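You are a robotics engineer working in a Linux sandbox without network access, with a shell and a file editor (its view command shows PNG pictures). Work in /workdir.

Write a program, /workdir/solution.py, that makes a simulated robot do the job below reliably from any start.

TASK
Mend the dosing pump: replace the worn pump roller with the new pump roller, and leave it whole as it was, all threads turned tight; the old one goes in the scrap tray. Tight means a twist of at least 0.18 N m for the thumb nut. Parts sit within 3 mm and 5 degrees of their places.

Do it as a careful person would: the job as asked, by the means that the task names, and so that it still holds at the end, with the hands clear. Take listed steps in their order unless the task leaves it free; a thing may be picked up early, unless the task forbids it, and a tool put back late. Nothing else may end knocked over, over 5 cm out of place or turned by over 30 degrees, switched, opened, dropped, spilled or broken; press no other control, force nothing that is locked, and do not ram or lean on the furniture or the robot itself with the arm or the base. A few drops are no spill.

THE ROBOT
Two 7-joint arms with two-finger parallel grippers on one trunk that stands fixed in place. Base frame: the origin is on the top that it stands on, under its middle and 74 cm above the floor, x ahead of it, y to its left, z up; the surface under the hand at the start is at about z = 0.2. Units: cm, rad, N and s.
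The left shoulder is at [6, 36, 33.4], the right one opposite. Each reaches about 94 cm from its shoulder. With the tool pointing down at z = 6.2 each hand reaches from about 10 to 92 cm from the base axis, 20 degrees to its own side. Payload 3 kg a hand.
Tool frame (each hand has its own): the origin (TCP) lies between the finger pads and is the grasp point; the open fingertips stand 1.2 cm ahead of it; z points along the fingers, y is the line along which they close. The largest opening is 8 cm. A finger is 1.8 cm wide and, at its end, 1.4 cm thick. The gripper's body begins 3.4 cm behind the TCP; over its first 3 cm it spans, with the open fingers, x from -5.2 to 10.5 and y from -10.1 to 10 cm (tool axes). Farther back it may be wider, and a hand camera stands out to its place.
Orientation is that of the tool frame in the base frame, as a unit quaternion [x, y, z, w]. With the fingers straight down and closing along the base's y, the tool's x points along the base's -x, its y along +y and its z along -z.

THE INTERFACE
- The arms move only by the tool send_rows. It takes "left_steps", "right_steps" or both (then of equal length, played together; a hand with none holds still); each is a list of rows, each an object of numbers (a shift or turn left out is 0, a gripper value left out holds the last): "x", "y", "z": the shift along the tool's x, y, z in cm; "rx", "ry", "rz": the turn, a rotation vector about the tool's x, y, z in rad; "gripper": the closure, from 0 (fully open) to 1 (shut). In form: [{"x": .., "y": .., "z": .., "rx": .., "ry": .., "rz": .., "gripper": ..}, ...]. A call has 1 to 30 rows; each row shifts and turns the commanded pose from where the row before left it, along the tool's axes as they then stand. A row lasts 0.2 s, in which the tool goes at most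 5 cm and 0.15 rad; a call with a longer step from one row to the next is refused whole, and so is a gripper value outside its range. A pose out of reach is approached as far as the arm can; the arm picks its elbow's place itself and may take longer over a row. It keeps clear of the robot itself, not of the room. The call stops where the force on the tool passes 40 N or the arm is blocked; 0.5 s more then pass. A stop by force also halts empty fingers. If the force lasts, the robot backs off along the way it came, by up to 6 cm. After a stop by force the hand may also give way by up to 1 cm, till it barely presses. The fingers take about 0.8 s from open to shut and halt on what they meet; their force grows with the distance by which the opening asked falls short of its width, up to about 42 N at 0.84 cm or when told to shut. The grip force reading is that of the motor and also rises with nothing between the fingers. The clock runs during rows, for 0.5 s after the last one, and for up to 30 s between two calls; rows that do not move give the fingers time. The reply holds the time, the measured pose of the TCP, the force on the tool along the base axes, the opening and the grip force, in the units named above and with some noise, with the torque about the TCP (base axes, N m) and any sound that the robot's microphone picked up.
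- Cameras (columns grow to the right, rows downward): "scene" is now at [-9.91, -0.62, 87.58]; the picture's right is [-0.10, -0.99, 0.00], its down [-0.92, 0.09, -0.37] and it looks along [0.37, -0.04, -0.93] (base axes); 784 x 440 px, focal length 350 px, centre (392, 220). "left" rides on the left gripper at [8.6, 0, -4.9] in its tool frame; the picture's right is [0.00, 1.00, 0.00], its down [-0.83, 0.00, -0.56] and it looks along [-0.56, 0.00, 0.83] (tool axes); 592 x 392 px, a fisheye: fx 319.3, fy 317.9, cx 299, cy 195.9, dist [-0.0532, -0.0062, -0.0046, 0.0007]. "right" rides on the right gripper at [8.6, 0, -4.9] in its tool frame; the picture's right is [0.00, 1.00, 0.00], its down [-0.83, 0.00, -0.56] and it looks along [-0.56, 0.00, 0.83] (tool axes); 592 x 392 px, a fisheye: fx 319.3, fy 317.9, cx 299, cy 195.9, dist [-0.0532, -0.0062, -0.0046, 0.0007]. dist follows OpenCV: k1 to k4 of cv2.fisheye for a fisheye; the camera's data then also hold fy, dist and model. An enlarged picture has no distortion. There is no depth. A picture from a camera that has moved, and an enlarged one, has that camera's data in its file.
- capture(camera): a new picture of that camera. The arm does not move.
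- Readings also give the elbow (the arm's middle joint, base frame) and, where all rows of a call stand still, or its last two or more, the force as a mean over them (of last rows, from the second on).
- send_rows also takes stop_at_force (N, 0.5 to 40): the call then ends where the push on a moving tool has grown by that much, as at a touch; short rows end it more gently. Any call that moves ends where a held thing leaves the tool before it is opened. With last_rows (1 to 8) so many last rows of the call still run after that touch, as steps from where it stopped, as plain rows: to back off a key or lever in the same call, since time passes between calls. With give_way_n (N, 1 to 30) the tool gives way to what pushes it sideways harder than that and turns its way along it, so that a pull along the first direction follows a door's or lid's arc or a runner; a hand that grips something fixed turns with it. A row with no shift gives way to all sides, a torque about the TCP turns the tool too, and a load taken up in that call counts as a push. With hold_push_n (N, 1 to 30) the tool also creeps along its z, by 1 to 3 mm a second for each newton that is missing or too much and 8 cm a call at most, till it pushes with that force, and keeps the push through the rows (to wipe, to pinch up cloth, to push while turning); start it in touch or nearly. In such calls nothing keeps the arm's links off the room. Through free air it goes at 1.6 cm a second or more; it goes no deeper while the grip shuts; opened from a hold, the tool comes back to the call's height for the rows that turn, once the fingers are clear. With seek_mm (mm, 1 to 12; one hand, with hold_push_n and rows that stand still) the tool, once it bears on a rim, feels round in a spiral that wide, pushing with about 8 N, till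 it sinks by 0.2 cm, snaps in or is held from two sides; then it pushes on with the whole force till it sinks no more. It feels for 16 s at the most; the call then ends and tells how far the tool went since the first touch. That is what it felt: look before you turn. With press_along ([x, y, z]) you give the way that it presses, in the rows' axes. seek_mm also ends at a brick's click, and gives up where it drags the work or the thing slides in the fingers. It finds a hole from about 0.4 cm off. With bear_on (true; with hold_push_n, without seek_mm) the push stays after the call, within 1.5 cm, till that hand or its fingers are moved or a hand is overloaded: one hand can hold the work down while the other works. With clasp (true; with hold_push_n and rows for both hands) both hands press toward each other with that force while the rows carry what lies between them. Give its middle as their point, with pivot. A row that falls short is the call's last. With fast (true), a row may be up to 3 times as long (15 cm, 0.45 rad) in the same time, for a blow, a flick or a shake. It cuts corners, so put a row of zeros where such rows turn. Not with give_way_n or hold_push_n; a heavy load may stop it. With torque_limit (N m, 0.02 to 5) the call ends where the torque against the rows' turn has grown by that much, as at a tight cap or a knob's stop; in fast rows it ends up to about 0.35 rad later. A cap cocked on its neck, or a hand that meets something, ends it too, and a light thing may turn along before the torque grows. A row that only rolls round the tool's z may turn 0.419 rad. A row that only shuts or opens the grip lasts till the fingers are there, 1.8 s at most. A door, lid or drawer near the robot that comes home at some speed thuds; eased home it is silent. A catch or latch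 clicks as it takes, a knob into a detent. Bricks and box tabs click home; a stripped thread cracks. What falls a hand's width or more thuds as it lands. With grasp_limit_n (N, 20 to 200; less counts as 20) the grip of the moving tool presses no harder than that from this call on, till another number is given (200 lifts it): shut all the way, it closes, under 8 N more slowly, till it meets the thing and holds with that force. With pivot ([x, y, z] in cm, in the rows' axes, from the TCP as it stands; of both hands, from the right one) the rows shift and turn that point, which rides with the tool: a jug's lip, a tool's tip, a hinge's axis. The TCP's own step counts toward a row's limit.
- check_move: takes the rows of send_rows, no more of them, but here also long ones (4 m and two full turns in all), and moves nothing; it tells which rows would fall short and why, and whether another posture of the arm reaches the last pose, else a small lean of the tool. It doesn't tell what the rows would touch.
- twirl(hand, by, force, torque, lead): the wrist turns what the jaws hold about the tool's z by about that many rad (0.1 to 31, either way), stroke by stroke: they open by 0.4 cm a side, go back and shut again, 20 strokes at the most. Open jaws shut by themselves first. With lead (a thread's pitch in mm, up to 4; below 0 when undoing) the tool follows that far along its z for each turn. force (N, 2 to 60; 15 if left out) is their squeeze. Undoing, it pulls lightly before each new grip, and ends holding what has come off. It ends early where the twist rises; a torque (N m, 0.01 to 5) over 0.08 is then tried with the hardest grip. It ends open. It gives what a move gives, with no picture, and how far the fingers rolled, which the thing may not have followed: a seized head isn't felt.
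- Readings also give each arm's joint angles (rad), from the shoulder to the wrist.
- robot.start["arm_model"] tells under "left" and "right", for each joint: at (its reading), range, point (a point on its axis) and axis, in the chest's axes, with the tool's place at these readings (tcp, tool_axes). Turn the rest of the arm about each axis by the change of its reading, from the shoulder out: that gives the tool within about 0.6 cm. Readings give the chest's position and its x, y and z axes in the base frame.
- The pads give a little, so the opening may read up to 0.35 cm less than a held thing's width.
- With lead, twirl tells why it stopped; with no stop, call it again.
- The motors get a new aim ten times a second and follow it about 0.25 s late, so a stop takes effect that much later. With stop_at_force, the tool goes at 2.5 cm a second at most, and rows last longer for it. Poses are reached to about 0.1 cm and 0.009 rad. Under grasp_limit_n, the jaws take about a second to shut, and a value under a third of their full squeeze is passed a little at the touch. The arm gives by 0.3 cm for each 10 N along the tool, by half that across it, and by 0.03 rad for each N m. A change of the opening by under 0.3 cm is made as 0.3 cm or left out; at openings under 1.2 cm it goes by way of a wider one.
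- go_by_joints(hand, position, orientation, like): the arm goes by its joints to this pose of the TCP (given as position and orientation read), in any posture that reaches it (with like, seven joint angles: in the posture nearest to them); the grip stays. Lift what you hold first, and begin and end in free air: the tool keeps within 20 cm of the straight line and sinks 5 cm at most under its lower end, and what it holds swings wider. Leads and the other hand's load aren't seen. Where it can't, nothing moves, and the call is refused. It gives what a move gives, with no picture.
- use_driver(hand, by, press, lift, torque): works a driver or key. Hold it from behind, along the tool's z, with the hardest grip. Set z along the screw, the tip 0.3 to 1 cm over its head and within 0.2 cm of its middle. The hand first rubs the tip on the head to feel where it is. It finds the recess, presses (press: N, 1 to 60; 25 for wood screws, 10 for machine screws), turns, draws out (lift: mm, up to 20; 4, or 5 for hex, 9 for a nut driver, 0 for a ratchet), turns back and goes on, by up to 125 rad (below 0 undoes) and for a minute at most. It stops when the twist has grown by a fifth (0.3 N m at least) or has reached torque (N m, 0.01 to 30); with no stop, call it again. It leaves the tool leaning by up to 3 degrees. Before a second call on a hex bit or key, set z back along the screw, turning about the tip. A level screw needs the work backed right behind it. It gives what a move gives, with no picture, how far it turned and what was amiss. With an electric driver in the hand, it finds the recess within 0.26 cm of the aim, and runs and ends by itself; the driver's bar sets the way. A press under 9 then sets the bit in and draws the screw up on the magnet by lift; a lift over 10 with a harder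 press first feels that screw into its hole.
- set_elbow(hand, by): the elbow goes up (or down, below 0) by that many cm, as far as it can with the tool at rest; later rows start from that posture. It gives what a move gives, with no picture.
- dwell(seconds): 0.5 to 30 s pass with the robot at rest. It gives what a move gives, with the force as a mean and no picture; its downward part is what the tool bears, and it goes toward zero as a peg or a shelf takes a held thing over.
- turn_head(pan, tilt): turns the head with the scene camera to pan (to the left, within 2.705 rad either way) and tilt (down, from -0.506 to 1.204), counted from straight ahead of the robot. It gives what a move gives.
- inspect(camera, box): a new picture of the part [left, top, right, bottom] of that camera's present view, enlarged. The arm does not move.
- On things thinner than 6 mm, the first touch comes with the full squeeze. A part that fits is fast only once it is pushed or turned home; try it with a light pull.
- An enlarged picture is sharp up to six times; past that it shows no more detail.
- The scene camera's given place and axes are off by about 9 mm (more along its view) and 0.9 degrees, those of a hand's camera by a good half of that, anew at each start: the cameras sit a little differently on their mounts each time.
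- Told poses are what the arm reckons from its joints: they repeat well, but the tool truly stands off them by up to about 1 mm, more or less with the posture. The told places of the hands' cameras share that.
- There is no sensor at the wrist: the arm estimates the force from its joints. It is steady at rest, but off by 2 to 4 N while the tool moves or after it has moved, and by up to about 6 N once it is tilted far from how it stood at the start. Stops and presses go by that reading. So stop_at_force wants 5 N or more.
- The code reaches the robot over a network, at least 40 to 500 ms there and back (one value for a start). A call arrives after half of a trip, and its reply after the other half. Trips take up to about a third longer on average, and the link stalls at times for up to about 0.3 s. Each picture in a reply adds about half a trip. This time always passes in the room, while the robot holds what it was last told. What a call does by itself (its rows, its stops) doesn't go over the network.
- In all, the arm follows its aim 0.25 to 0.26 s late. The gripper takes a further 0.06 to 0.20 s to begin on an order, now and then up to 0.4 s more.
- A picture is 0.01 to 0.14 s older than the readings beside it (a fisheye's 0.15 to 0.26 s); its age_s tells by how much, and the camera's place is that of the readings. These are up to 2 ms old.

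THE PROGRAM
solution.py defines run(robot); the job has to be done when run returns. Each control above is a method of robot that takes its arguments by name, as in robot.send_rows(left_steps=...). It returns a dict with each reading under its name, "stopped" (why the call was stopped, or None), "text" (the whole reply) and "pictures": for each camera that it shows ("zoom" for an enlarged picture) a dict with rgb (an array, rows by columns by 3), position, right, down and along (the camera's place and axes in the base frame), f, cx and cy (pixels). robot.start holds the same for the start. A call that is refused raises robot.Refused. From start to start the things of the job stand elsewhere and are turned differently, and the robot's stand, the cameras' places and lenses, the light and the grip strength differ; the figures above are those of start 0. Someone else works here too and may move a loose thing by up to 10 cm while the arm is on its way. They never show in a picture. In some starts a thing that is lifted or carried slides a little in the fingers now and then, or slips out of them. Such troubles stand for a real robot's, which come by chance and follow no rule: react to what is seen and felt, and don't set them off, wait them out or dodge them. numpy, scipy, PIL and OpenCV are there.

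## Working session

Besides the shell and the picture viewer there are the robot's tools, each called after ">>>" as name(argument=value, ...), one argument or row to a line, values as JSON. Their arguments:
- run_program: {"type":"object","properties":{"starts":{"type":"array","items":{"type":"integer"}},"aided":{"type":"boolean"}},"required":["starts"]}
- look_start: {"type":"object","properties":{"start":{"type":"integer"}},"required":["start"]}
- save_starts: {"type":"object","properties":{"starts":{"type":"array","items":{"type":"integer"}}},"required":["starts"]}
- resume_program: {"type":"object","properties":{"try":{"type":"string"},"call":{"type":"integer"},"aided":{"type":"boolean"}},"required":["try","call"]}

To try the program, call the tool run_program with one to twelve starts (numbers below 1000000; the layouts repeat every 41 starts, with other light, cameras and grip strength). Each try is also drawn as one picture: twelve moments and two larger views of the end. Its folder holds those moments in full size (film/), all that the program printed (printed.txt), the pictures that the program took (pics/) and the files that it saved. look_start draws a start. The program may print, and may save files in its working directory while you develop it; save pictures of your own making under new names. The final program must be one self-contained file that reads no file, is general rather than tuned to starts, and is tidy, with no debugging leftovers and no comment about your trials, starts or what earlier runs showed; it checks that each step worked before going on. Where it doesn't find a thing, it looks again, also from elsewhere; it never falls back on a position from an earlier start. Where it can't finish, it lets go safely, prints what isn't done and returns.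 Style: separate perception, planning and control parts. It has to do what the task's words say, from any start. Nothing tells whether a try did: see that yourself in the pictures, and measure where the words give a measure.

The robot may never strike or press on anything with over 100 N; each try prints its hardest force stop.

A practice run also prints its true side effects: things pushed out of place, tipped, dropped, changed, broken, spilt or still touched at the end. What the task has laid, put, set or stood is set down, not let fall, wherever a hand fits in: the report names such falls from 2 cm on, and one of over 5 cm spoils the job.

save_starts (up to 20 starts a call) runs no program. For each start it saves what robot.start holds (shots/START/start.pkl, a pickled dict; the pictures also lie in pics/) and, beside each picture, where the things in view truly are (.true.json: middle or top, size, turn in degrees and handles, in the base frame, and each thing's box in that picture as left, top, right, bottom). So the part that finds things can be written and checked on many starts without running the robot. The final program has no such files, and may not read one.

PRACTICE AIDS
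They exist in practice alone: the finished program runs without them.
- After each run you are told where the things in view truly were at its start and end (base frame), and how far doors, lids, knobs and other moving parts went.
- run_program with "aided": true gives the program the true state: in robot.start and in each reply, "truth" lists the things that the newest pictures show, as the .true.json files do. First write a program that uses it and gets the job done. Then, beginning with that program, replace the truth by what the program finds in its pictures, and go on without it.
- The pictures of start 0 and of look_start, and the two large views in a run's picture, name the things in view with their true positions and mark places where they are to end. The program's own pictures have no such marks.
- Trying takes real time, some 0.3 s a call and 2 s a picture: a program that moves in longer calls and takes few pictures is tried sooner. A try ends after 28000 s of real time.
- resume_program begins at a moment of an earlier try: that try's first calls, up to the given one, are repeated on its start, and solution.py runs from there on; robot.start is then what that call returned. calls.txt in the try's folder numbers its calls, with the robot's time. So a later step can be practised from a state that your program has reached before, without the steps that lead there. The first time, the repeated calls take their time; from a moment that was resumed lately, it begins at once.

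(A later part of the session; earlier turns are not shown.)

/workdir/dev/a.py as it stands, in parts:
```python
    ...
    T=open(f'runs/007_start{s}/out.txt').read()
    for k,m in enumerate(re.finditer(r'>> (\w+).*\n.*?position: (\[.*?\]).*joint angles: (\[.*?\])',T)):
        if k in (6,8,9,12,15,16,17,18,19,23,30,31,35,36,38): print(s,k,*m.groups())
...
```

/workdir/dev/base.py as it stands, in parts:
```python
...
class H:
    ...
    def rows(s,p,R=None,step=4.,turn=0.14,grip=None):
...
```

View /workdir/dev/a.png

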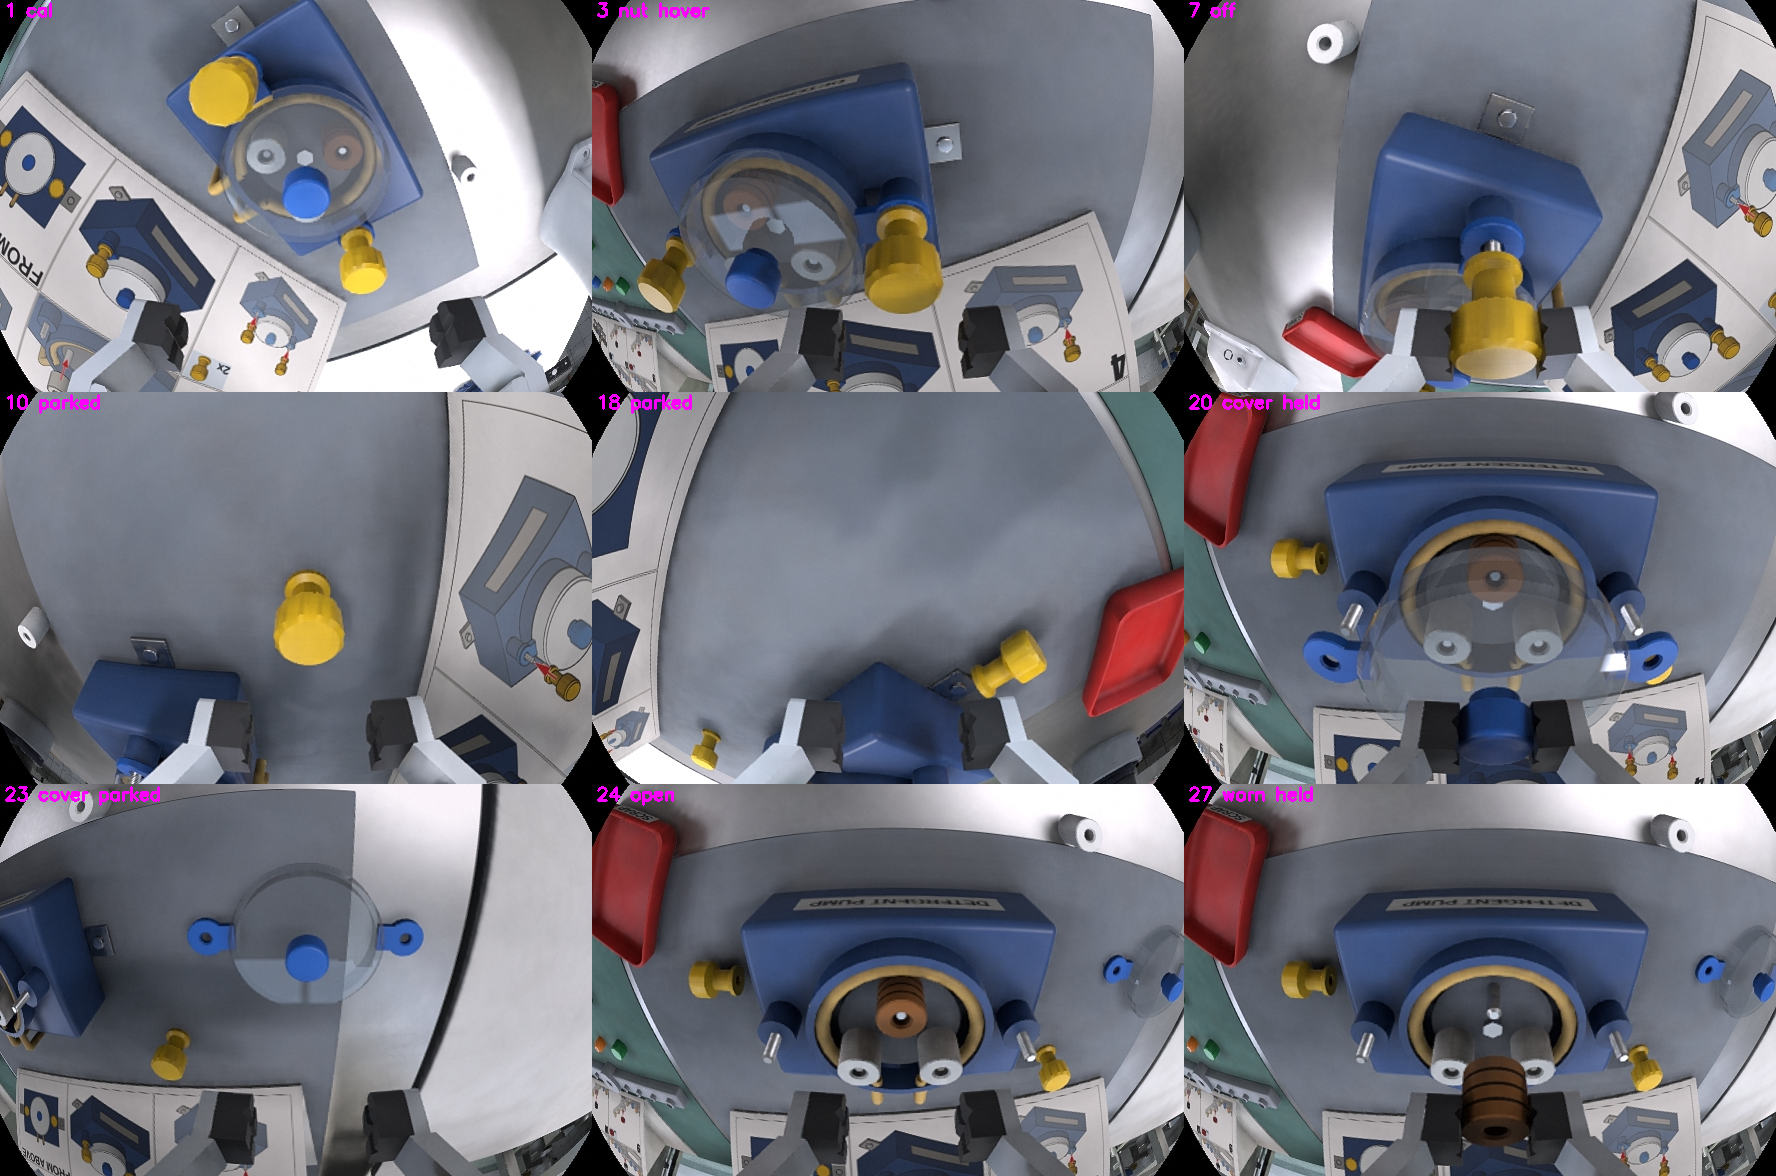

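```bash
mkdir -p /workdir/src; cd /workdir; cat > src/1_geometry.py <<'E'
"""Mends the dosing pump: nuts and cover off, worn roller into the scrap tray, new roller in, pump closed again.

The file has five parts: geometry, models of the things, perception, planning and control.
Lengths are in cm, angles in rad; a pose is a 4 x 4 matrix, in the base frame unless said otherwise.
"""
from dataclasses import dataclass, field, replace
from itertools import islice, product
from typing import NamedTuple

import cv2
import numpy as np
from numpy.lib.stride_tricks import sliding_window_view
from numpy.linalg import inv, norm
from scipy.spatial.transform import Rotation

# ======================================================================================================
# Geometry
# ======================================================================================================

UP = np.array([0.0, 0.0, 1.0])


def unit(vectors):
    return vectors / (norm(vectors, axis=-1, keepdims=True) + 1e-12)


def rotation(vectors):
    return Rotation.from_rotvec(vectors).as_matrix()


def rotation_vector(poses):
    return Rotation.from_matrix(poses[..., :3, :3]).as_rotvec()


def make_pose(position, axes=np.eye(3)):
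    pose = np.zeros(np.shape(axes)[:-2] + (4, 4))
    pose[..., :3, :3], pose[..., :3, 3], pose[..., 3, 3] = axes, position, 1
    return pose


def shift(x=0.0, y=0.0, z=0.0):
    return make_pose([x, y, z])


def turn(x=0.0, y=0.0, z=0.0):
    return make_pose(0, rotation([x, y, z]))


def place_of(poses):
    return poses[..., :3, 3]


def transform(poses, points):
    """The points (n, 3) as carried by a pose, or by each of several poses."""
    return points @ np.swapaxes(poses[..., :3, :3], -1, -2) + poses[..., None, :3, 3]


def lean_of(pose):
    return np.arccos(np.clip(pose[2, 2], -1, 1))


def angles(count, whole=2 * np.pi):
    return np.arange(count) * whole / count


def lathe(*rings, y=0.0):
    """Points on circles (height, radius) round an upright axis."""
    round_about = np.stack([np.cos(angles(36)), np.sin(angles(36)), np.zeros(36)], 1)
    return np.concatenate([radius * round_about + [0, y, height] for height, radius in rings])


def rounded_rectangle(height, half_x, half_y, radius):
    corner = lathe((height, radius))
    return corner + np.sign(corner + 1e-9) * [half_x - radius, half_y - radius, 0]


def grid(half_span, step):
    """A level square of points round the origin, with x along its columns and -y along its rows."""
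    line = np.arange(-round(half_span / step), round(half_span / step) + 1) * step
    x, y = np.meshgrid(line, -line)
    return np.stack([x, y, np.zeros_like(x)], -1)


class Solid(NamedTuple):
    """A box with rounded upright edges; rounded all the way, it is a cylinder."""
    pose: np.ndarray
    half: np.ndarray
    rounding: float

    def moved(self, pose):
        return self._replace(pose=pose @ self.pose)

    def distance(self, points):
        beyond = np.abs((points - place_of(self.pose)) @ self.pose[:3, :3]) - self.half
        aside = corner_distance(beyond[..., 0] + self.rounding, beyond[..., 1] + self.rounding)
        return corner_distance(aside - self.rounding, beyond[..., 2])


def corner_distance(a, b):
    return np.sqrt(np.maximum(a, 0) ** 2 + np.maximum(b, 0) ** 2) + np.minimum(np.maximum(a, b), 0)


def box(half_x, half_y, foot, top, x=0.0, y=0.0, rounding=0.0):
    return Solid(shift(x, y, (foot + top) / 2), np.array([half_x, half_y, (top - foot) / 2]), rounding)


def cylinder(radius, foot, top, x=0.0, y=0.0):
    return box(radius, radius, foot, top, x, y, radius)


E
cat > src/2_models.py <<'E'
# ======================================================================================================
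# Models of the things
# ======================================================================================================

BENCH = 0.2                                    # height of the mat that the job stands on
YELLOW, BLUE, BROWN, RED = (0.52, 0.42, 0.06), (0.10, 0.28, 0.62), (0.52, 0.30, 0.18), (0.72, 0.14, 0.14)
PALE = None                                    # no hue of its own: shows by lightness alone


@dataclass(eq=False)
class Shape:
    """What a thing looks like and how it is handled. Its origin is the middle of its foot."""
    pieces: list                               # (colour, points): convex bodies that make up the outline
    solids: list                               # what the robot has to keep clear of
    rests: list                                # the poses that it takes on a level top at height 0
    grain: float                               # size of a pixel when searching for it
    circles: list = field(default_factory=list)  # (colour, points, +1 on an upper / -1 on a lower face)
    width: float = 0.0                         # where the fingers take it
    waist: float = 0.0                         # height of the middle of what the fingers take
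    grip: float = 0.0                          # height of the TCP when it is taken from above
    reversible: bool = False                   # the same either way up

    def __post_init__(self):
        points = np.concatenate([points for _, points in self.pieces])
        self.colours = list(dict.fromkeys(colour for colour, _ in self.pieces + [c[:2] for c in self.circles]))
        self.points = points
        self.height = np.ptp(points[:, 2])
        self.middle = (points.min(0) + points.max(0)) / 2
        self.radius = norm(points - self.middle, axis=1).max()

    def middle_at(self, pose):
        return pose[:3, :3] @ self.middle + place_of(pose)


def turned(pose, count, whole=2 * np.pi):
    return [turn(z=angle) @ pose for angle in angles(count, whole)]


def roller_shape(colour):
    return Shape(
        pieces=[(colour, lathe((0, 0.95), (0.05, 1.0), (2.15, 1.0), (2.2, 0.95)))],
        circles=[(PALE, lathe((height, radius)), side) for height, side in ((0, -1), (2.2, 1))
                 for radius in (0.42, 0.97)],
        solids=[cylinder(1.0, 0, 2.2)],
        rests=[np.eye(4)] + turned(shift(-1.1, 0, 1.0) @ turn(y=np.pi / 2), 12, np.pi),
        grain=0.1, width=2.0, waist=1.1, grip=2.3, reversible=True)


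STUDS = [shift(0, 6, 7.1), shift(0, -6, 7.1)]  # the seats of the nuts and of the cover on the pump
COVER_SEAT = shift(z=6.6)
ROTOR_TOP, HOUSING_TOP, PIN_CIRCLE = 5.6, 5.0, 2.2
TRAY_FLOOR = 0.35

NEW_ROLLER, WORN_ROLLER = roller_shape(PALE), roller_shape(BROWN)
NUT = Shape(
    pieces=[(YELLOW, lathe((0, 0.98), (0.34, 0.98))), (YELLOW, lathe((0.34, 0.65), (1.96, 0.65))),
            (YELLOW, lathe((1.96, 1.12), (2.11, 1.275), (3.45, 1.275), (3.6, 1.11)))],
    solids=[cylinder(0.98, 0, 2.0), cylinder(1.28, 2.0, 3.6)],
    rests=[np.eye(4), shift(z=3.6) @ turn(y=np.pi)] + turned(shift(-1.8, 0, 1.26) @ turn(y=np.pi / 2), 24),
    grain=0.14, width=2.52, waist=2.8, grip=3.1)
KNOB = (BLUE, lathe((2.3, 1.09), (3.45, 1.09), (3.56, 1.04), (3.6, 0.94)))
COVER = Shape(
    pieces=[KNOB] + [(BLUE, lathe((0, 1.2), (0.5, 1.2), y=y)) for y in (-6, 6)],
    solids=[cylinder(4.35, 0, 2.0), box(1.2, 7.2, 0, 0.5, rounding=1.2), cylinder(1.1, 2.0, 3.6)],
    rests=turned(np.eye(4), 45, np.pi), grain=0.2, width=2.16, waist=3.0, grip=3.45)
PUMP = Shape(
    pieces=[(colour, transform(stud, points)) for stud in STUDS for colour, points in NUT.pieces]
    + [(BLUE, transform(COVER_SEAT, KNOB[1]))],
    solids=[box(5.0, 7.3, 0, HOUSING_TOP, rounding=0.4), box(1.2, 9.6, 0, 0.7), cylinder(4.35, 0, 6.6),
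            box(1.5, 1.7, 0, 6.7, x=5.3)] + [cylinder(radius, 0, top, y=y) for y in (-6, 6)
                                             for radius, top in ((0.9, 6.6), (0.3, 8.3))],
    rests=turned(np.eye(4), 36, np.pi), grain=0.3)
TRAY = Shape(
    pieces=[(RED, np.concatenate([rounded_rectangle(0, 4.5, 5.25, 0.8), rounded_rectangle(2.2, 4.75, 5.5, 1.0)]))],
    solids=[box(4.75, 5.5, 0, TRAY_FLOOR)] + [box(0.25, 5.5, 0, 2.2, x=x) for x in (-4.5, 4.5)]
    + [box(4.75, 0.25, 0, 2.2, y=y) for y in (-5.25, 5.25)],
    rests=turned(np.eye(4), 24, np.pi), grain=0.35)
BOARD = turn(y=0.47)                           # a leaflet is an A3 board that leans back from its lower edge
LEAFLET = Shape(
    pieces=[(PALE, transform(BOARD, np.array(list(product((0, 0.1), (-21, 21), (0, 29.7))))))],
    solids=[box(0.3, 21, 0, 29.7).moved(BOARD), box(3.5, 21, 0, 22, x=16)],
    rests=turned(np.eye(4), 90), grain=0.7)


E
cat > src/3_perception.py <<'E'
# ======================================================================================================
# Perception
# ======================================================================================================

LEVEL = np.array([1, 1, 0, 0, 0, 0.2])         # how far a fit may shift along and turn about each axis
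RESTING = np.array([1, 1, 0.1, 0.02, 0.02, 0.3])
FREE = np.array([1, 1, 1, 0.3, 0.3, 0.3])
MOUNT_PLAY = np.array([0.6, 0.6, 1.0, 0.012, 0.012, 0.012, 0.012])


@dataclass
class View:
    """A picture and the camera that took it."""
    rgb: np.ndarray
    pose: np.ndarray
    focal: np.ndarray
    centre: np.ndarray
    fisheye: list = None

    @classmethod
    def of(cls, picture):
        axes = np.transpose([picture["right"], picture["down"], picture["along"]])
        return cls(np.float32(picture["rgb"]), make_pose(picture["position"], axes),
                   np.array([picture["f"], picture.get("fy", picture["f"])]),
                   np.array([picture["cx"], picture["cy"]]) - 0.5, picture.get("dist"))

    @property
    def eye(self):
        return place_of(self.pose)

    def corrected(self, mount):
        """The view with the camera's error (shift, turn, share of focal length) taken out."""
        return replace(self, pose=self.pose @ make_pose(mount[:3], rotation(mount[3:6])),
                       focal=self.focal * (1 + mount[6]))

    def project(self, points):
        rays = (points - self.eye) @ self.pose[:3, :3]
        angle = np.minimum(np.arctan2(norm(rays[..., :2], axis=-1, keepdims=True), rays[..., 2:]), 1.5)
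        radius = np.tan(angle) if self.fisheye is None else angle * np.polyval([*self.fisheye[::-1], 1], angle ** 2)
        return unit(rays[..., :2]) * radius * self.focal + self.centre

    def shows(self, points, border=0):
        pixels = self.project(points)
        return ((pixels > border) & (pixels < np.array(self.rgb.shape[1::-1]) - 1 - border)).all(-1)

    def sample(self, pixels):
        return cv2.remap(self.rgb, np.float32(pixels), None, cv2.INTER_LINEAR, borderMode=cv2.BORDER_REPLICATE)

    def from_above(self, middle, half_span, grain):
        """The picture as if the camera looked straight down, true to scale at the height of `middle`."""
        points = middle + grid(half_span, grain)
        offset = (self.eye - points[0, 0]) / grain
        return View(self.sample(self.project(points)), make_pose(self.eye) @ turn(x=np.pi),
                    np.full(2, offset[2]), offset[:2] * [1, -1])


class Outline(NamedTuple):
    points: np.ndarray                         # in the shape's own frame
    pixels: np.ndarray
    normals: np.ndarray                        # outward, in the picture
    colours: np.ndarray                        # indices into the shape's colours


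class Sighting(NamedTuple):
    score: float
    pose: np.ndarray


def tone(rgb, colour):
    """How much each pixel is of the colour, whatever the light; for PALE, how light it is."""
    total = rgb.sum(-1)
    if colour is PALE:
        return 1.5 * np.log(total + 60)
    return np.clip(1.25 - norm((rgb + 2) / (total[..., None] + 6) - np.float32(colour), axis=-1) / 0.2, 0, 1)


def outline(view, shape, pose):
    """Evenly spaced points on the edges that the shape shows at this pose."""
    eye = transform(inv(pose), view.eye[None])[0]
    facing = [(colour, points) for colour, points, side in shape.circles if side * unit(eye - points[0])[2] > 0.3]
    spacing = 1.5 * shape.grain * view.focal[0] / norm(eye - shape.middle)
    loops, hulls = [], []
    for colour, points in shape.pieces + facing:
        pixels = view.project(transform(pose, points))
        order = cv2.convexHull(np.float32(pixels), returnPoints=False)[:, 0]
        after = np.roll(order, -1)
        sides = pixels[after] - pixels[order]
        normals = unit(sides[:, ::-1] * [1, -1])
        way = np.append(0, np.cumsum(norm(sides, axis=1) + 1e-6))
        at = np.interp(np.arange(0, way[-1], max(spacing, way[-1] / 200)), way, np.arange(len(way)))
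        side, share = at.astype(int), at[:, None] % 1
        spaced = [values[order[side]] * (1 - share) + values[after[side]] * share for values in (points, pixels)]
        loops.append((*spaced, normals[side], np.full(len(at), shape.colours.index(colour)), np.full(len(at), len(loops))))
        hulls.append((normals, (normals * pixels[order]).sum(1)))
    points, pixels, normals, colours, loop = map(np.concatenate, zip(*loops))
    keep = np.ones(len(points), bool)
    for index, (outward, offsets) in enumerate(hulls[:len(shape.pieces)]):
        outside = (pixels @ outward.T - offsets).max(1)
        keep &= (loop == index) | (np.where(loop < len(shape.pieces), outside, -outside) > 0.4 * spacing)
    return Outline(points[keep], pixels[keep], normals[keep], colours[keep])


def edge_field(rgb, colour):
    """Edges as complex numbers of size 0 to 1 that point out of the colour; for PALE the angle is doubled."""
    smooth = cv2.GaussianBlur(tone(rgb, colour), (0, 0), 0.9)
    slope = -(cv2.Sobel(smooth, -1, 1, 0) + 1j * cv2.Sobel(smooth, -1, 0, 1)) / 8
    size = np.abs(slope) + 1e-6
    return (slope / size) ** (2 if colour is PALE else 1) * size / np.hypot(size, 0.06)


def search(view, shape, middle, half_span, rests=None, least=0.35):
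    """Rough sightings, best first, of the shape resting on a level square round `middle`."""
    middle = middle + shape.middle[2] * UP
    above = view.eye[2] - middle[2]
    if above < 1.5 * shape.height:
        return []
    tile = int(np.clip(4 * above / shape.height, 8, 60)) // 2 * 2 + 1
    border = int(2.2 * shape.radius / shape.grain) + tile
    flat = view.from_above(middle, half_span + border * shape.grain, shape.grain)
    ground = middle - shape.middle[2] * UP + grid(half_span + border * shape.grain, shape.grain)
    fields = np.stack([edge_field(flat.rgb, colour) for colour in shape.colours])
    fields = np.complex64(fields * view.shows(ground + shape.middle[2] * UP))
    windows = sliding_window_view(fields, (tile, tile), axis=(1, 2))
    powers = np.array([2 if colour is PALE else 1 for colour in shape.colours])
    to_edge = cv2.distanceTransform(np.uint8(np.abs(fields[0]) < 0.7), cv2.DIST_C, 3)
    sightings = []
    for row, column in product(range(border + tile // 4, len(ground) - border + tile // 2, tile), repeat=2):
        if to_edge[row, column] > tile / 2 + shape.radius / shape.grain:
            continue
        for rest in rests or shape.rests:
            edges = outline(flat, shape, make_pose(ground[row, column]) @ rest)
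            left, top = np.clip(np.rint(edges.pixels).astype(int) - tile // 2, 0, windows.shape[1] - 1).T
            wanted = np.complex64((edges.normals @ [1, -1j]) ** powers[edges.colours])
            scores = np.tensordot(wanted, windows[edges.colours, top, left], 1).real / len(wanted)
            down, right = np.array(np.unravel_index(scores.argmax(), scores.shape)) - tile // 2
            if scores.max() > least:
                sightings.append(Sighting(scores.max(), make_pose(ground[row + down, column + right]) @ rest))
    return sorted(sightings, key=lambda sighting: -sighting.score)


def distinct(sightings, shape, each=1):
    """The sightings, with at most `each` of them for one and the same place."""
    kept = []
    for sighting in sightings:
        middle = shape.middle_at(sighting.pose)
        if sum(norm(shape.middle_at(other.pose) - middle) < shape.radius for other in kept) < each:
            kept.append(sighting)
            yield sighting


def find_edges(view, shape, pose, reach):
    """The outline moved onto the picture's edges within `reach` cm, and how clear each is (0 to 1)."""
    edges = outline(view, shape, pose)
    reach = max(reach * view.focal[0] / norm(view.eye - shape.middle_at(pose)), 1.0)
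    steps = np.arange(-round(4 * reach) - 8, round(4 * reach) + 9) / 4
    across = edges.pixels[:, None] + steps[:, None] * edges.normals[:, None]
    along = edges.normals[:, None, ::-1] * [1, -1]
    before, middle, after = (view.sample(across + side * along) for side in (-1, 0, 1))
    profile = (before + middle + after) / 3
    change = norm(profile[:, 4:-12] - profile[:, 12:-4], axis=-1)
    straight = change ** 2 / (change ** 2 + 2 * norm((after - before)[:, 8:-8], axis=-1) ** 2 + 4)
    contrast = np.zeros_like(change)
    for index, colour in enumerate(shape.colours):
        tones = tone(profile[edges.colours == index], colour)
        fall = tones[:, :-16] - tones[:, 16:]
        contrast[edges.colours == index] = np.clip(np.abs(fall) / 0.15 if colour is PALE else fall / 0.35, 0, 1)
    peak = np.pad((change[:, 1:-1] >= change[:, :-2]) & (change[:, 1:-1] >= change[:, 2:]), ((0, 0), (1, 1)))
    clarity = peak * contrast * straight
    best = (clarity * np.sqrt(change) * np.exp(-0.5 * (steps[8:-8] / reach) ** 2)).argmax(1)
    each = np.arange(len(best))
    return (edges._replace(pixels=across[each, best + 8]),
            clarity[each, best] * view.shows(transform(pose, edges.points), 3))


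def fit_edges(shape, arrangement, play, reach):
    """Finds the values, each of about the size in `play`, at which the shape's edges match the pictures.

    `arrangement(values)` gives pairs of a view and the shape's pose in it. Returns the values and a score.
    """
    values = np.zeros(len(play))
    for reach in np.geomspace(reach, 0.8 * shape.grain, 7):
        found = [find_edges(view, shape, pose, reach) for view, pose in arrangement(values * play)]

        def misfit(trial):
            return np.concatenate([((view.project(transform(pose, edges.points)) - edges.pixels) * edges.normals).sum(1)
                                   for (view, pose), (edges, _) in zip(arrangement(trial * play), found)])

        errors, clarity = misfit(values), np.concatenate([clarity for _, clarity in found]) + 1e-6
        slopes = np.array([(misfit(values + nudge) - errors) / 1e-3 for nudge in 1e-3 * np.eye(len(play))])
        step = np.zeros(len(play))
        for _ in range(6):
            left = errors + step @ slopes
            usual = max(np.average(np.sqrt(np.abs(left)), weights=clarity ** 2) ** 2, 0.3)
            weighted = slopes * clarity ** 2 / (1 + (left / (1.5 * usual)) ** 2) / (4 * usual) ** 2
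            step = np.linalg.solve(weighted @ slopes.T + np.eye(len(play)), -weighted @ errors - values)
        values += step
    return values * play, np.mean([match(view, shape, pose) for view, pose in arrangement(values * play)])


def match(view, shape, pose):
    """The share of the shape's edges that the picture shows right where they should be."""
    return find_edges(view, shape, pose, 0.8 * shape.grain)[1].mean()


def nudged(shape, pose, values, axes=np.eye(3)):
    about = make_pose(shape.middle_at(pose), axes)
    return about @ make_pose(values[:3], rotation(values[3:])) @ inv(about) @ pose


def refine(views, shape, pose, play, reach=None, axes=np.eye(3)):
    """Fits a roughly known pose to the views; `play` counts along and about `axes`."""
    values, score = fit_edges(shape, lambda values: product(views, [nudged(shape, pose, values, axes)]),
                              play, reach or 3 * shape.grain)
    return Sighting(score, nudged(shape, pose, values, axes))


def best_of(sightings):
    return max(sightings, key=lambda sighting: sighting.score, default=Sighting(0.0, None))


E
cat > dev/build.sh <<'E'
cd /workdir; cat src/[1-5]_*.py > dev/sol.py
E
sh dev/build.sh
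cat > dev/t_scene.py <<'E'
import sys,json,pickle,time; sys.path.insert(0,'dev')
from sol import *
np.set_printoptions(precision=2,suppress=True,linewidth=170)
def yaw(T): return np.degrees(np.arctan2(T[1,0],T[0,0]))
for s in range(30):
    d=pickle.load(open(f'shots/{s}/start.pkl','rb')); v=View.of(d['pictures']['scene'])
    t=sum((json.load(open(f'shots/{s}/pics/000_{c}.true.json'))['things'] for c in('scene','left','right')),[]); g=lambda n:[x for x in t if x['name']==n]
    t0=time.time(); S=list(islice(distinct(search(v,PUMP,np.array([35,0,BENCH]),75),PUMP),3)); t1=time.time()
    R=[refine([v],PUMP,x.pose,LEVEL) for x in S]; P=R[0].pose; c=g('pump cover')[0]; e=P[:2,3]-c['centre'][:2]
    out=f"{s} pump {np.array([x.score for x in S])} {np.array([x.score for x in R])} e{e} {(yaw(P)-c['yaw']-90+90)%180-90:.0f} {t1-t0:.1f}s"
    S=list(islice(distinct(search(v,TRAY,P[:3,3],35),TRAY),2)); R=[refine([v],TRAY,x.pose,LEVEL) for x in S]; c=g('doser scrap')[0]
    if R: out+=f" | tray {np.array([x.score for x in R])} e{R[0].pose[:2,3]-c['top'][:2]-e} {(yaw(R[0].pose)-c['yaw']+90)%180-90:.0f}"
    t0=time.time();S=list(islice(distinct(search(v,LEAFLET,P[:3,3],30,least=0.2),LEAFLET),2)); R=[refine([v],LEAFLET,x.pose,LEVEL) for x in S]
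    if g('dosing pump leaflet') and R:
        c=g('dosing pump leaflet')[0]; T=make_pose([*c['centre'][:2],0.2])@turn(z=np.radians(c['yaw']+90))@shift(-9.65); D=inv(T)@make_pose([*-e,0])@R[0].pose
        out+=f" | leaf {np.array([x.score for x in S])} {np.array([x.score for x in R])} e{D[:2,3]} {yaw(D):.0f} {time.time()-t0:.1f}s"
    print(out)
E
python dev/t_scene.py
```

```text
Traceback (most recent call last):
  File "/workdir/dev/t_scene.py", line 13, in <module>
    t0=time.time();S=list(islice(distinct(search(v,LEAFLET,P[:3,3],30,least=0.2),LEAFLET),2)); R=[refine([v],LEAFLET,x.pose,LEVEL) for x in S]
                                          ~~~~~~^^^^^^^^^^^^^^^^^^^^^^^^^^^^^^^^
  File "/workdir/dev/sol.py", line 325, in search
    edges = outline(flat, shape, make_pose(ground[row, column]) @ rest)
  File "/workdir/dev/sol.py", line 286, in outline
    spaced = [values[order[side]] * (1 - share) + values[after[side]] * share for values in (points, pixels)]
                     ~~~~~^^^^^^
IndexError: index 6 is out of bounds for axis 0 with size 6
```

```bash
cd /workdir; python - <<'E'
import re
p='src/3_perception.py'; s=open(p).read()
s=s.replace("np.arange(0, way[-1], max(spacing, way[-1] / 200))","angles(np.clip(int(way[-1] / spacing), 4, 200), way[-1])")
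open(p,'w').write(s)
E
sed -i 's/angles(/evenly(/g' src/*.py; sh dev/build.sh; python dev/t_scene.py
```

```text
0 pump [0.9  0.43 0.38] [0.76 0.36 0.32] e[ 0.13 -0.97] -1 1.6s | tray [0.72] e[-0.42  0.52] -0 | leaf [0.74 0.65] [0.83 0.78] e[ 0.63 -0.15] -0 1.9s
1 pump [0.8  0.42 0.39] [0.73 0.35 0.33] e[ 0.35 -0.84] -1 1.4s | tray [0.85] e[-0.21 -0.5 ] 0 | leaf [0.68 0.56] [0.71 0.61] e[ 3.22 -0.44] 1 1.9s
2 pump [0.84 0.37 0.37] [0.87 0.37 0.35] e[0.36 1.22] -0 1.5s | tray [0.74] e[-0.2  -0.15] 1 | leaf [0.66 0.56] [0.73 0.47] e[2.01 0.02] -0 1.9s
3 pump [0.78 0.38] [0.8  0.32] e[-0.62  1.03] -1 1.5s | tray [0.67] e[-0.53  0.3 ] -0 | leaf [0.75 0.59] [0.8  0.56] e[0.95 0.31] -2 1.9s
4 pump [0.7  0.37] [0.68 0.33] e[ 2.79 -0.01] 0 1.6s | tray [0.78] e[ 0.09 -0.07] 3 | leaf [0.6  0.55] [0.51 0.57] e[-20.24 -36.76] -180 1.9s
5 pump [0.84 0.46] [0.76 0.4 ] e[-1.02  1.34] 0 1.6s | tray [0.71] e[0.14 0.06] -0 | leaf [0.85 0.61] [0.6  0.65] e[-12.62  26.79] 87 1.9s
6 pump [0.76 0.4  0.39] [0.7  0.36 0.32] e[0.94 1.3 ] 0 1.1s | tray [0.81] e[-0.26 -0.38] 1 | leaf [0.63 0.52] [0.58 0.57] e[-38.16  -1.05] -180 1.9s
7 pump [0.93 0.42 0.38] [0.87 0.34 0.34] e[-0.76  0.81] 0 2.0s | tray [0.84] e[-0.13 -0.14] -0 | leaf [0.69 0.63] [0.74 0.63] e[ 1.28 -0.48] 2 1.9s
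8 pump [0.91 0.46 0.43] [0.85 0.36 0.33] e[-1.13 -0.47] -0 1.4s | tray [0.66] e[-0.23  0.4 ] 0 | leaf [0.71 0.65] [0.74 0.69] e[1.33 0.07] -1 1.8s
9 pump [0.85 0.43 0.42] [0.84 0.33 0.32] e[-1.73  1.37] -0 1.6s | tray [0.59] e[-0.38  0.49] 1 | leaf [0.59 0.56] [0.53 0.77] e[-32.22   6.12] 178 1.9s
10 pump [0.87 0.4  0.36] [0.8  0.35 0.28] e[0.56 1.28] 0 1.3s | tray [0.59] e[-0.34  0.36] -0 | leaf [0.67 0.64] [0.79 0.61] e[0.21 0.15] -0 1.9s
11 pump [0.88 0.42 0.37] [0.78 0.36 0.33] e[ 0.26 -0.61] -0 1.4s | tray [0.78] e[-0.16 -0.16] -0 | leaf [0.63 0.59] [0.75 0.52] e[ 2.06 -0.38] 0 1.8s
12 pump [0.86 0.39 0.36] [0.73 0.31 0.29] e[0.42 1.86] 0 1.9s | tray [0.81] e[-0.15 -0.22] 1 | leaf [0.56 0.55] [0.68 0.62] e[-21.7  -15.21] -179 1.9s
13 pump [0.89 0.42 0.39] [0.82 0.31 0.28] e[ 1.24 -0.51] 0 1.4s | tray [0.68] e[-0.16  0.1 ] 1
14 pump [0.83 0.41 0.4 ] [0.82 0.33 0.35] e[ 0.31 -0.03] 1 1.5s | tray [0.68] e[0.2  0.12] 0 | leaf [0.64 0.57] [0.76 0.57] e[0.43 0.16] 1 1.9s
15 pump [0.81 0.39] [0.83 0.33] e[-1.76 -0.  ] 0 1.1s | tray [0.56] e[-0.4  -0.11] 0 | leaf [0.65 0.53] [0.79 0.54] e[1.15 0.16] 0 1.9s
16 pump [0.9  0.41 0.37] [0.83 0.34 0.32] e[-2.11 -0.77] 0 1.6s | tray [0.65] e[-0.15 -0.01] -1 | leaf [0.74 0.65] [0.77 0.7 ] e[ 1.03 -0.5 ] 3 1.8s
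17 pump [0.91 0.44 0.41] [0.73 0.34 0.32] e[1.89 0.12] 0 1.0s | tray [0.76] e[-0.04 -0.22] 0 | leaf [0.6  0.59] [0.6  0.56] e[ -6.27 -39.23] -174 2.0s
18 pump [0.91 0.39 0.39] [0.85 0.34 0.3 ] e[ 1.76 -1.07] -0 1.4s | tray [0.81] e[-0.39  0.04] -0 | leaf [0.64 0.6 ] [0.76 0.6 ] e[ 1.76 -0.71] 2 1.8s
19 pump [0.91 0.41 0.41] [0.82 0.35 0.26] e[ 0.94 -0.59] 0 0.8s | tray [0.73] e[-0.25 -0.1 ] 0 | leaf [0.68 0.62] [0.67 0.67] e[-39.28  30.08] 179 1.7s
20 pump [0.91 0.4  0.35] [0.83 0.32 0.31] e[1.12 0.2 ] -1 1.5s | tray [0.8] e[-0.47  0.04] -1 | leaf [0.66 0.62] [0.72 0.67] e[ 1.97 -0.83] 3 2.0s
21 pump [0.85 0.41 0.39] [0.77 0.36 0.29] e[-0.89 -0.46] -0 1.0s | tray [0.62] e[-0.25  0.42] 1 | leaf [0.72 0.65] [0.79 0.66] e[ 0.54 -0.  ] 1 1.7s
22 pump [0.83 0.41 0.39] [0.86 0.37 0.33] e[ 0.62 -1.17] 0 0.9s | tray [0.48] e[-0.19  0.08] 0 | leaf [0.65 0.61] [0.56 0.58] e[-26.15  20.18] 163 2.0s
23 pump [0.8  0.36] [0.76 0.3 ] e[-0.03 -0.72] -0 3.0s | tray [0.71] e[0.06 0.14] -1 | leaf [0.54 0.53] [0.55 0.57] e[-3.34 -7.83] 180 2.2s
24 pump [0.92 0.43 0.4 ] [0.87 0.36 0.32] e[-0.22 -2.52] 0 1.1s | tray [0.77] e[-0.15 -0.29] -1 | leaf [0.76 0.64] [0.69 0.65] e[ 1.04 -8.75] -176 2.1s
25 pump [0.85 0.41 0.4 ] [0.85 0.35 0.39] e[ 1.13 -0.68] 0 1.2s | tray [0.74] e[-0.02 -0.08] 1 | leaf [0.68 0.66] [0.61 0.63] e[-34.75   0.29] -170 2.2s
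26 pump [0.9  0.4  0.36] [0.83 0.32 0.28] e[ 0.15 -0.97] -0 1.8s | tray [0.67] e[-0.31 -0.02] -1 | leaf [0.64 0.64] [0.67 0.77] e[-30.55  23.14] 166 1.9s
27 pump [0.83 0.4  0.35] [0.83 0.32 0.32] e[1.11 0.05] -1 1.2s | tray [0.72] e[-0.37 -0.15] 2 | leaf [0.64 0.59] [0.67 0.77] e[-25.25 -28.18] 177 1.8s
28 pump [0.74 0.4 ] [0.67 0.26] e[1.32 0.31] -0 1.7s | tray [0.41] e[ 0.18 -1.31] 89 | leaf [0.67 0.61] [0.64 0.63] e[ -1.49 -28.57] -176 2.1s
29 pump [0.83 0.41 0.4 ] [0.81 0.39 0.35] e[ 0.24 -0.73] -0 2.1s | tray [0.84] e[-0.43 -0.02] -0 | leaf [0.69 0.53] [0.69 0.66] e[ 2.14 -0.33] 0 1.9s
```

```bash
cd /workdir; cat > dev/dv.py <<'E'
import sys,json,pickle,time,glob; sys.path.insert(0,'dev')
from sol import *
np.set_printoptions(precision=2,suppress=True,linewidth=170)
def yaw(T): return np.degrees(np.arctan2(T[1,0],T[0,0]))
def shot(s):
    d=pickle.load(open(f'shots/{s}/start.pkl','rb'))
    t=sum((json.load(open(f'shots/{s}/pics/000_{c}.true.json'))['things'] for c in('scene','left','right')),[])
    return d,(lambda n:[x for x in t if x['name']==n])
def draw(v,items,centre=None,half=None,size=400,label=''):
    if centre is None:
        px=v.project(transform(items[0][1],items[0][0].points)); centre=(px.min(0)+px.max(0))/2; half=half or np.ptp(px,axis=0).max()*0.75
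    k=size/2/half; M=np.array([[k,0,size/2-k*centre[0]],[0,k,size/2-k*centre[1]]])
    im=np.uint8(cv2.warpAffine(v.rgb,M,(size,size),flags=cv2.INTER_CUBIC).clip(0,255)).copy()
    for (sh,T),col in zip(items,[(255,0,255),(0,255,0),(0,255,255),(255,128,0)]*9):
        for p in outline(v,sh,T).pixels: cv2.circle(im,tuple(np.rint(M@[*p,1]).astype(int).tolist()),1,col,-1)
    cv2.putText(im,str(label),(4,16),0,0.5,(255,0,0),2)
    return im
def sheet(ims,cols,path='dev/a.png'):
    ims=list(ims)
    while len(ims)%cols: ims.append(ims[0]*0)
    cv2.imwrite(path,np.vstack([np.hstack(ims[k:k+cols]) for k in range(0,len(ims),cols)])[...,::-1])
E
cat > dev/t2.py <<'E'
from dv import *
ims=[]
for s in (0,1,4,5,9,16,22,27):
    d,g=shot(s); v=View.of(d['pictures']['scene']); c=g('pump cover')[0]
    P=refine([v],PUMP,search(v,PUMP,np.array([*c['centre'][:2],BENCH]),8)[0].pose,LEVEL).pose; v.pose[:2,3]-=P[:2,3]-c['centre'][:2]
    c=g('dosing pump leaflet')[0]; T=make_pose([*c['centre'][:2],0.2])@turn(z=np.radians(c['yaw']+90))@shift(-9.65)
    r=refine([v],LEAFLET,T,np.array([1,1,1,0.0,0.2,0.2]),axes=T[:3,:3]); D=inv(T)@r.pose; print(s,c['size'],r.score,D[:3,3],rotation_vector(D))
    ims.append(draw(v,[(LEAFLET,T)],label=s))
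sheet(ims,4)
E
python dev/t2.py
```

```text
0 [42.0, 19.3, 26.5] 0.916011 [ 0.36 -0.22 -0.39] [-0.    0.08 -0.01]
1 [42.0, 19.3, 26.5] 0.7340148 [ 0.94 -0.51 -0.61] [-0.   -0.1   0.01]
4 [42.0, 19.3, 26.5] 0.61228883 [-0.5  -0.04  1.85] [0.   0.09 0.01]
5 [42.0, 19.3, 26.5] 0.79358125 [-0.13 -1.02 -0.2 ] [0.   0.06 0.01]
9 [42.0, 19.3, 26.5] 0.8328661 [-0.13  0.38  0.22] [-0.    0.09 -0.01]
16 [42.0, 19.3, 26.5] 0.9152512 [-0.02 -0.11  0.44] [0.   0.09 0.01]
22 [42.0, 19.3, 26.5] 0.8252953 [ 0.1  -0.11  0.33] [0.   0.08 0.01]
27 [42.0, 19.3, 26.5] 0.8540794 [-1.14 -0.64  2.17] [ 0.    0.09 -0.01]
```

View /workdir/dev/a.png

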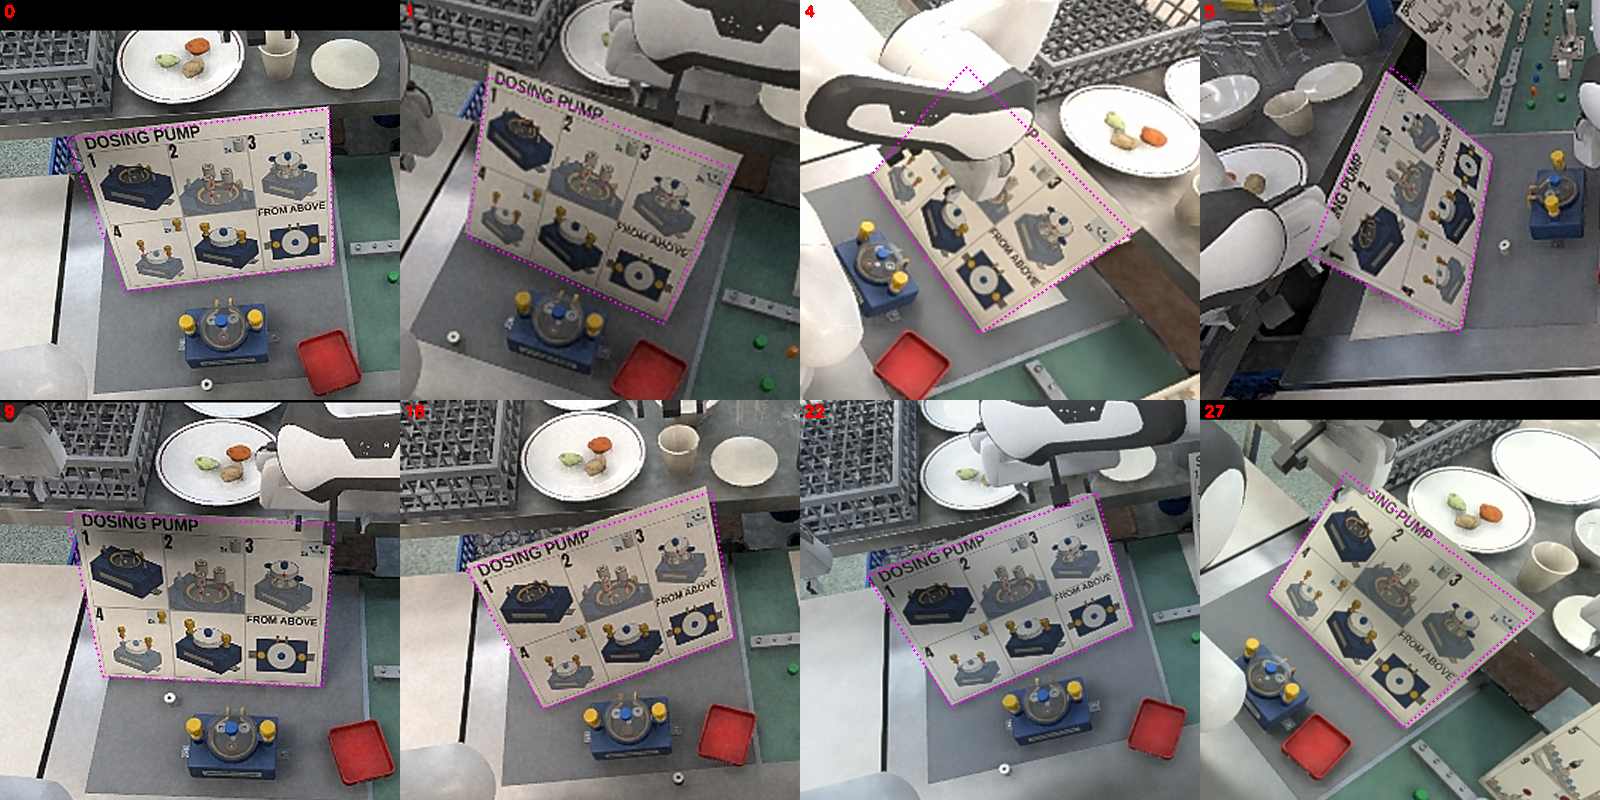

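```bash
cd /workdir; python - <<'E'
p='src/2_models.py'; s=open(p).read()
a=s.index("YELLOW, BLUE"); b=s.index("@dataclass(eq=False)")
s=s[:a]+'''

def hue(*shares):
    """A colour, as a function that tells how much each pixel is of it, whatever the light."""
    def likeness(rgb):
        return np.clip(1.25 - norm((rgb + 2) / (rgb + 2).sum(-1, keepdims=True) - np.float32(shares), axis=-1) / 0.2, 0, 1)
    return likeness


def lightness(rgb):
    return 1.5 * np.log(rgb.sum(-1) + 60)


def warmth(rgb):
    return 2 * np.log((rgb[..., 0] + 30) / (rgb[..., 2] + 30))


YELLOW, BLUE = hue(0.52, 0.42, 0.06), hue(0.10, 0.28, 0.62)
BROWN, RED = hue(0.52, 0.30, 0.18), hue(0.72, 0.14, 0.14)
CREAM = warmth
PALE = lightness                               # may be lighter or darker than what lies behind it


'''+s[b:]
s=s.replace("turn(y=0.47) ","turn(y=0.52) ").replace("29.7","30.5").replace("an A3 board","a board")
open(p,'w').write(s)
p='src/3_perception.py'; s=open(p).read()
a=s.index("def tone("); b=s.index("def outline(")
s=s[:a]+s[b:]
s=s.replace("tone(rgb, colour)","colour(rgb)").replace("tone(profile[edges.colours == index], colour)","colour(profile[edges.colours == index])")
open(p,'w').write(s)
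E
sh dev/build.sh; python dev/t_scene.py | sed 's/pump.*| leaf//'
```

```text
0  [0.79 0.63] [0.89 0.75] e[0.34 0.08] -2 1.5s
1  [0.64 0.58] [0.73 0.6 ] e[ 1.54 -0.45] 1 1.9s
2  [0.63 0.54] [0.85 0.7 ] e[ 0.39 -0.04] -0 1.8s
3  [0.75 0.57] [0.87 0.62] e[0.01 0.09] -1 1.8s
4  [0.55 0.55] [0.55 0.55] e[ -2.34 -19.68] -179 1.9s
5  [0.63 0.59] [0.77 0.63] e[-0.59 -0.55] 2 1.8s
6  [0.62 0.55] [0.57 0.68] e[ -0.71 -31.63] -176 1.7s
7  [0.8  0.66] [0.88 0.71] e[ 0.36 -0.03] -0 1.7s
8  [0.72 0.58] [0.87 0.71] e[0.03 0.12] -1 1.7s
9  [0.62 0.6 ] [0.74 0.55] e[  3.09 -42.66] -180 1.7s
10  [0.71 0.63] [0.9  0.67] e[-0.1   0.27] -1 1.8s
11  [0.77 0.6 ] [0.89 0.63] e[ 0.36 -0.26] -0 1.7s
12  [0.6 0.6] [0.74 0.71] e[ 0.77 -0.51] 1 1.8s
13 pump [0.89 0.42 0.39] [0.82 0.31 0.28] e[ 1.24 -0.51] 0 1.4s | tray [0.68] e[-0.16  0.1 ] 1
14  [0.68 0.62] [0.85 0.68] e[0.18 0.04] 2 1.8s
15  [0.69 0.58] [0.89 0.67] e[-0.27  0.07] 0 1.4s
16  [0.72 0.67] [0.9  0.64] e[-0.03 -0.16] 1 1.4s
17  [0.63 0.62] [0.59 0.63] e[-39.61  27.09] 178 1.4s
18  [0.76 0.59] [0.88 0.61] e[ 0.42 -0.29] 0 1.4s
19  [0.74 0.52] [0.79 0.54] e[ -1.05 -20.03] 179 1.5s
20  [0.7  0.59] [0.84 0.66] e[ 0.81 -0.38] -0 1.5s
21  [0.7  0.48] [0.8  0.56] e[ 0.28 -6.6 ] 180 1.5s
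22  [0.68 0.59] [0.74 0.53] e[-0.85 -7.36] -180 1.4s
23  [0.61 0.57] [0.67 0.65] e[-2.02 -1.46] -178 1.5s
24  [0.78 0.66] [0.85 0.67] e[ 0.34 -0.54] 1 1.8s
25  [0.75 0.58] [0.71 0.65] e[  0.32 -15.05] 180 1.9s
26  [0.66 0.64] [0.79 0.62] e[ 0.25 -0.38] 0 1.9s
27  [0.67 0.63] [0.85 0.7 ] e[ 0.51 -0.57] -0 2.0s
28  [0.75 0.66] [0.83 0.68] e[ 0.79 -0.51] -1 2.0s
29  [0.77 0.52] [0.84 0.62] e[ 0.4  -0.19] -0 1.8s
```

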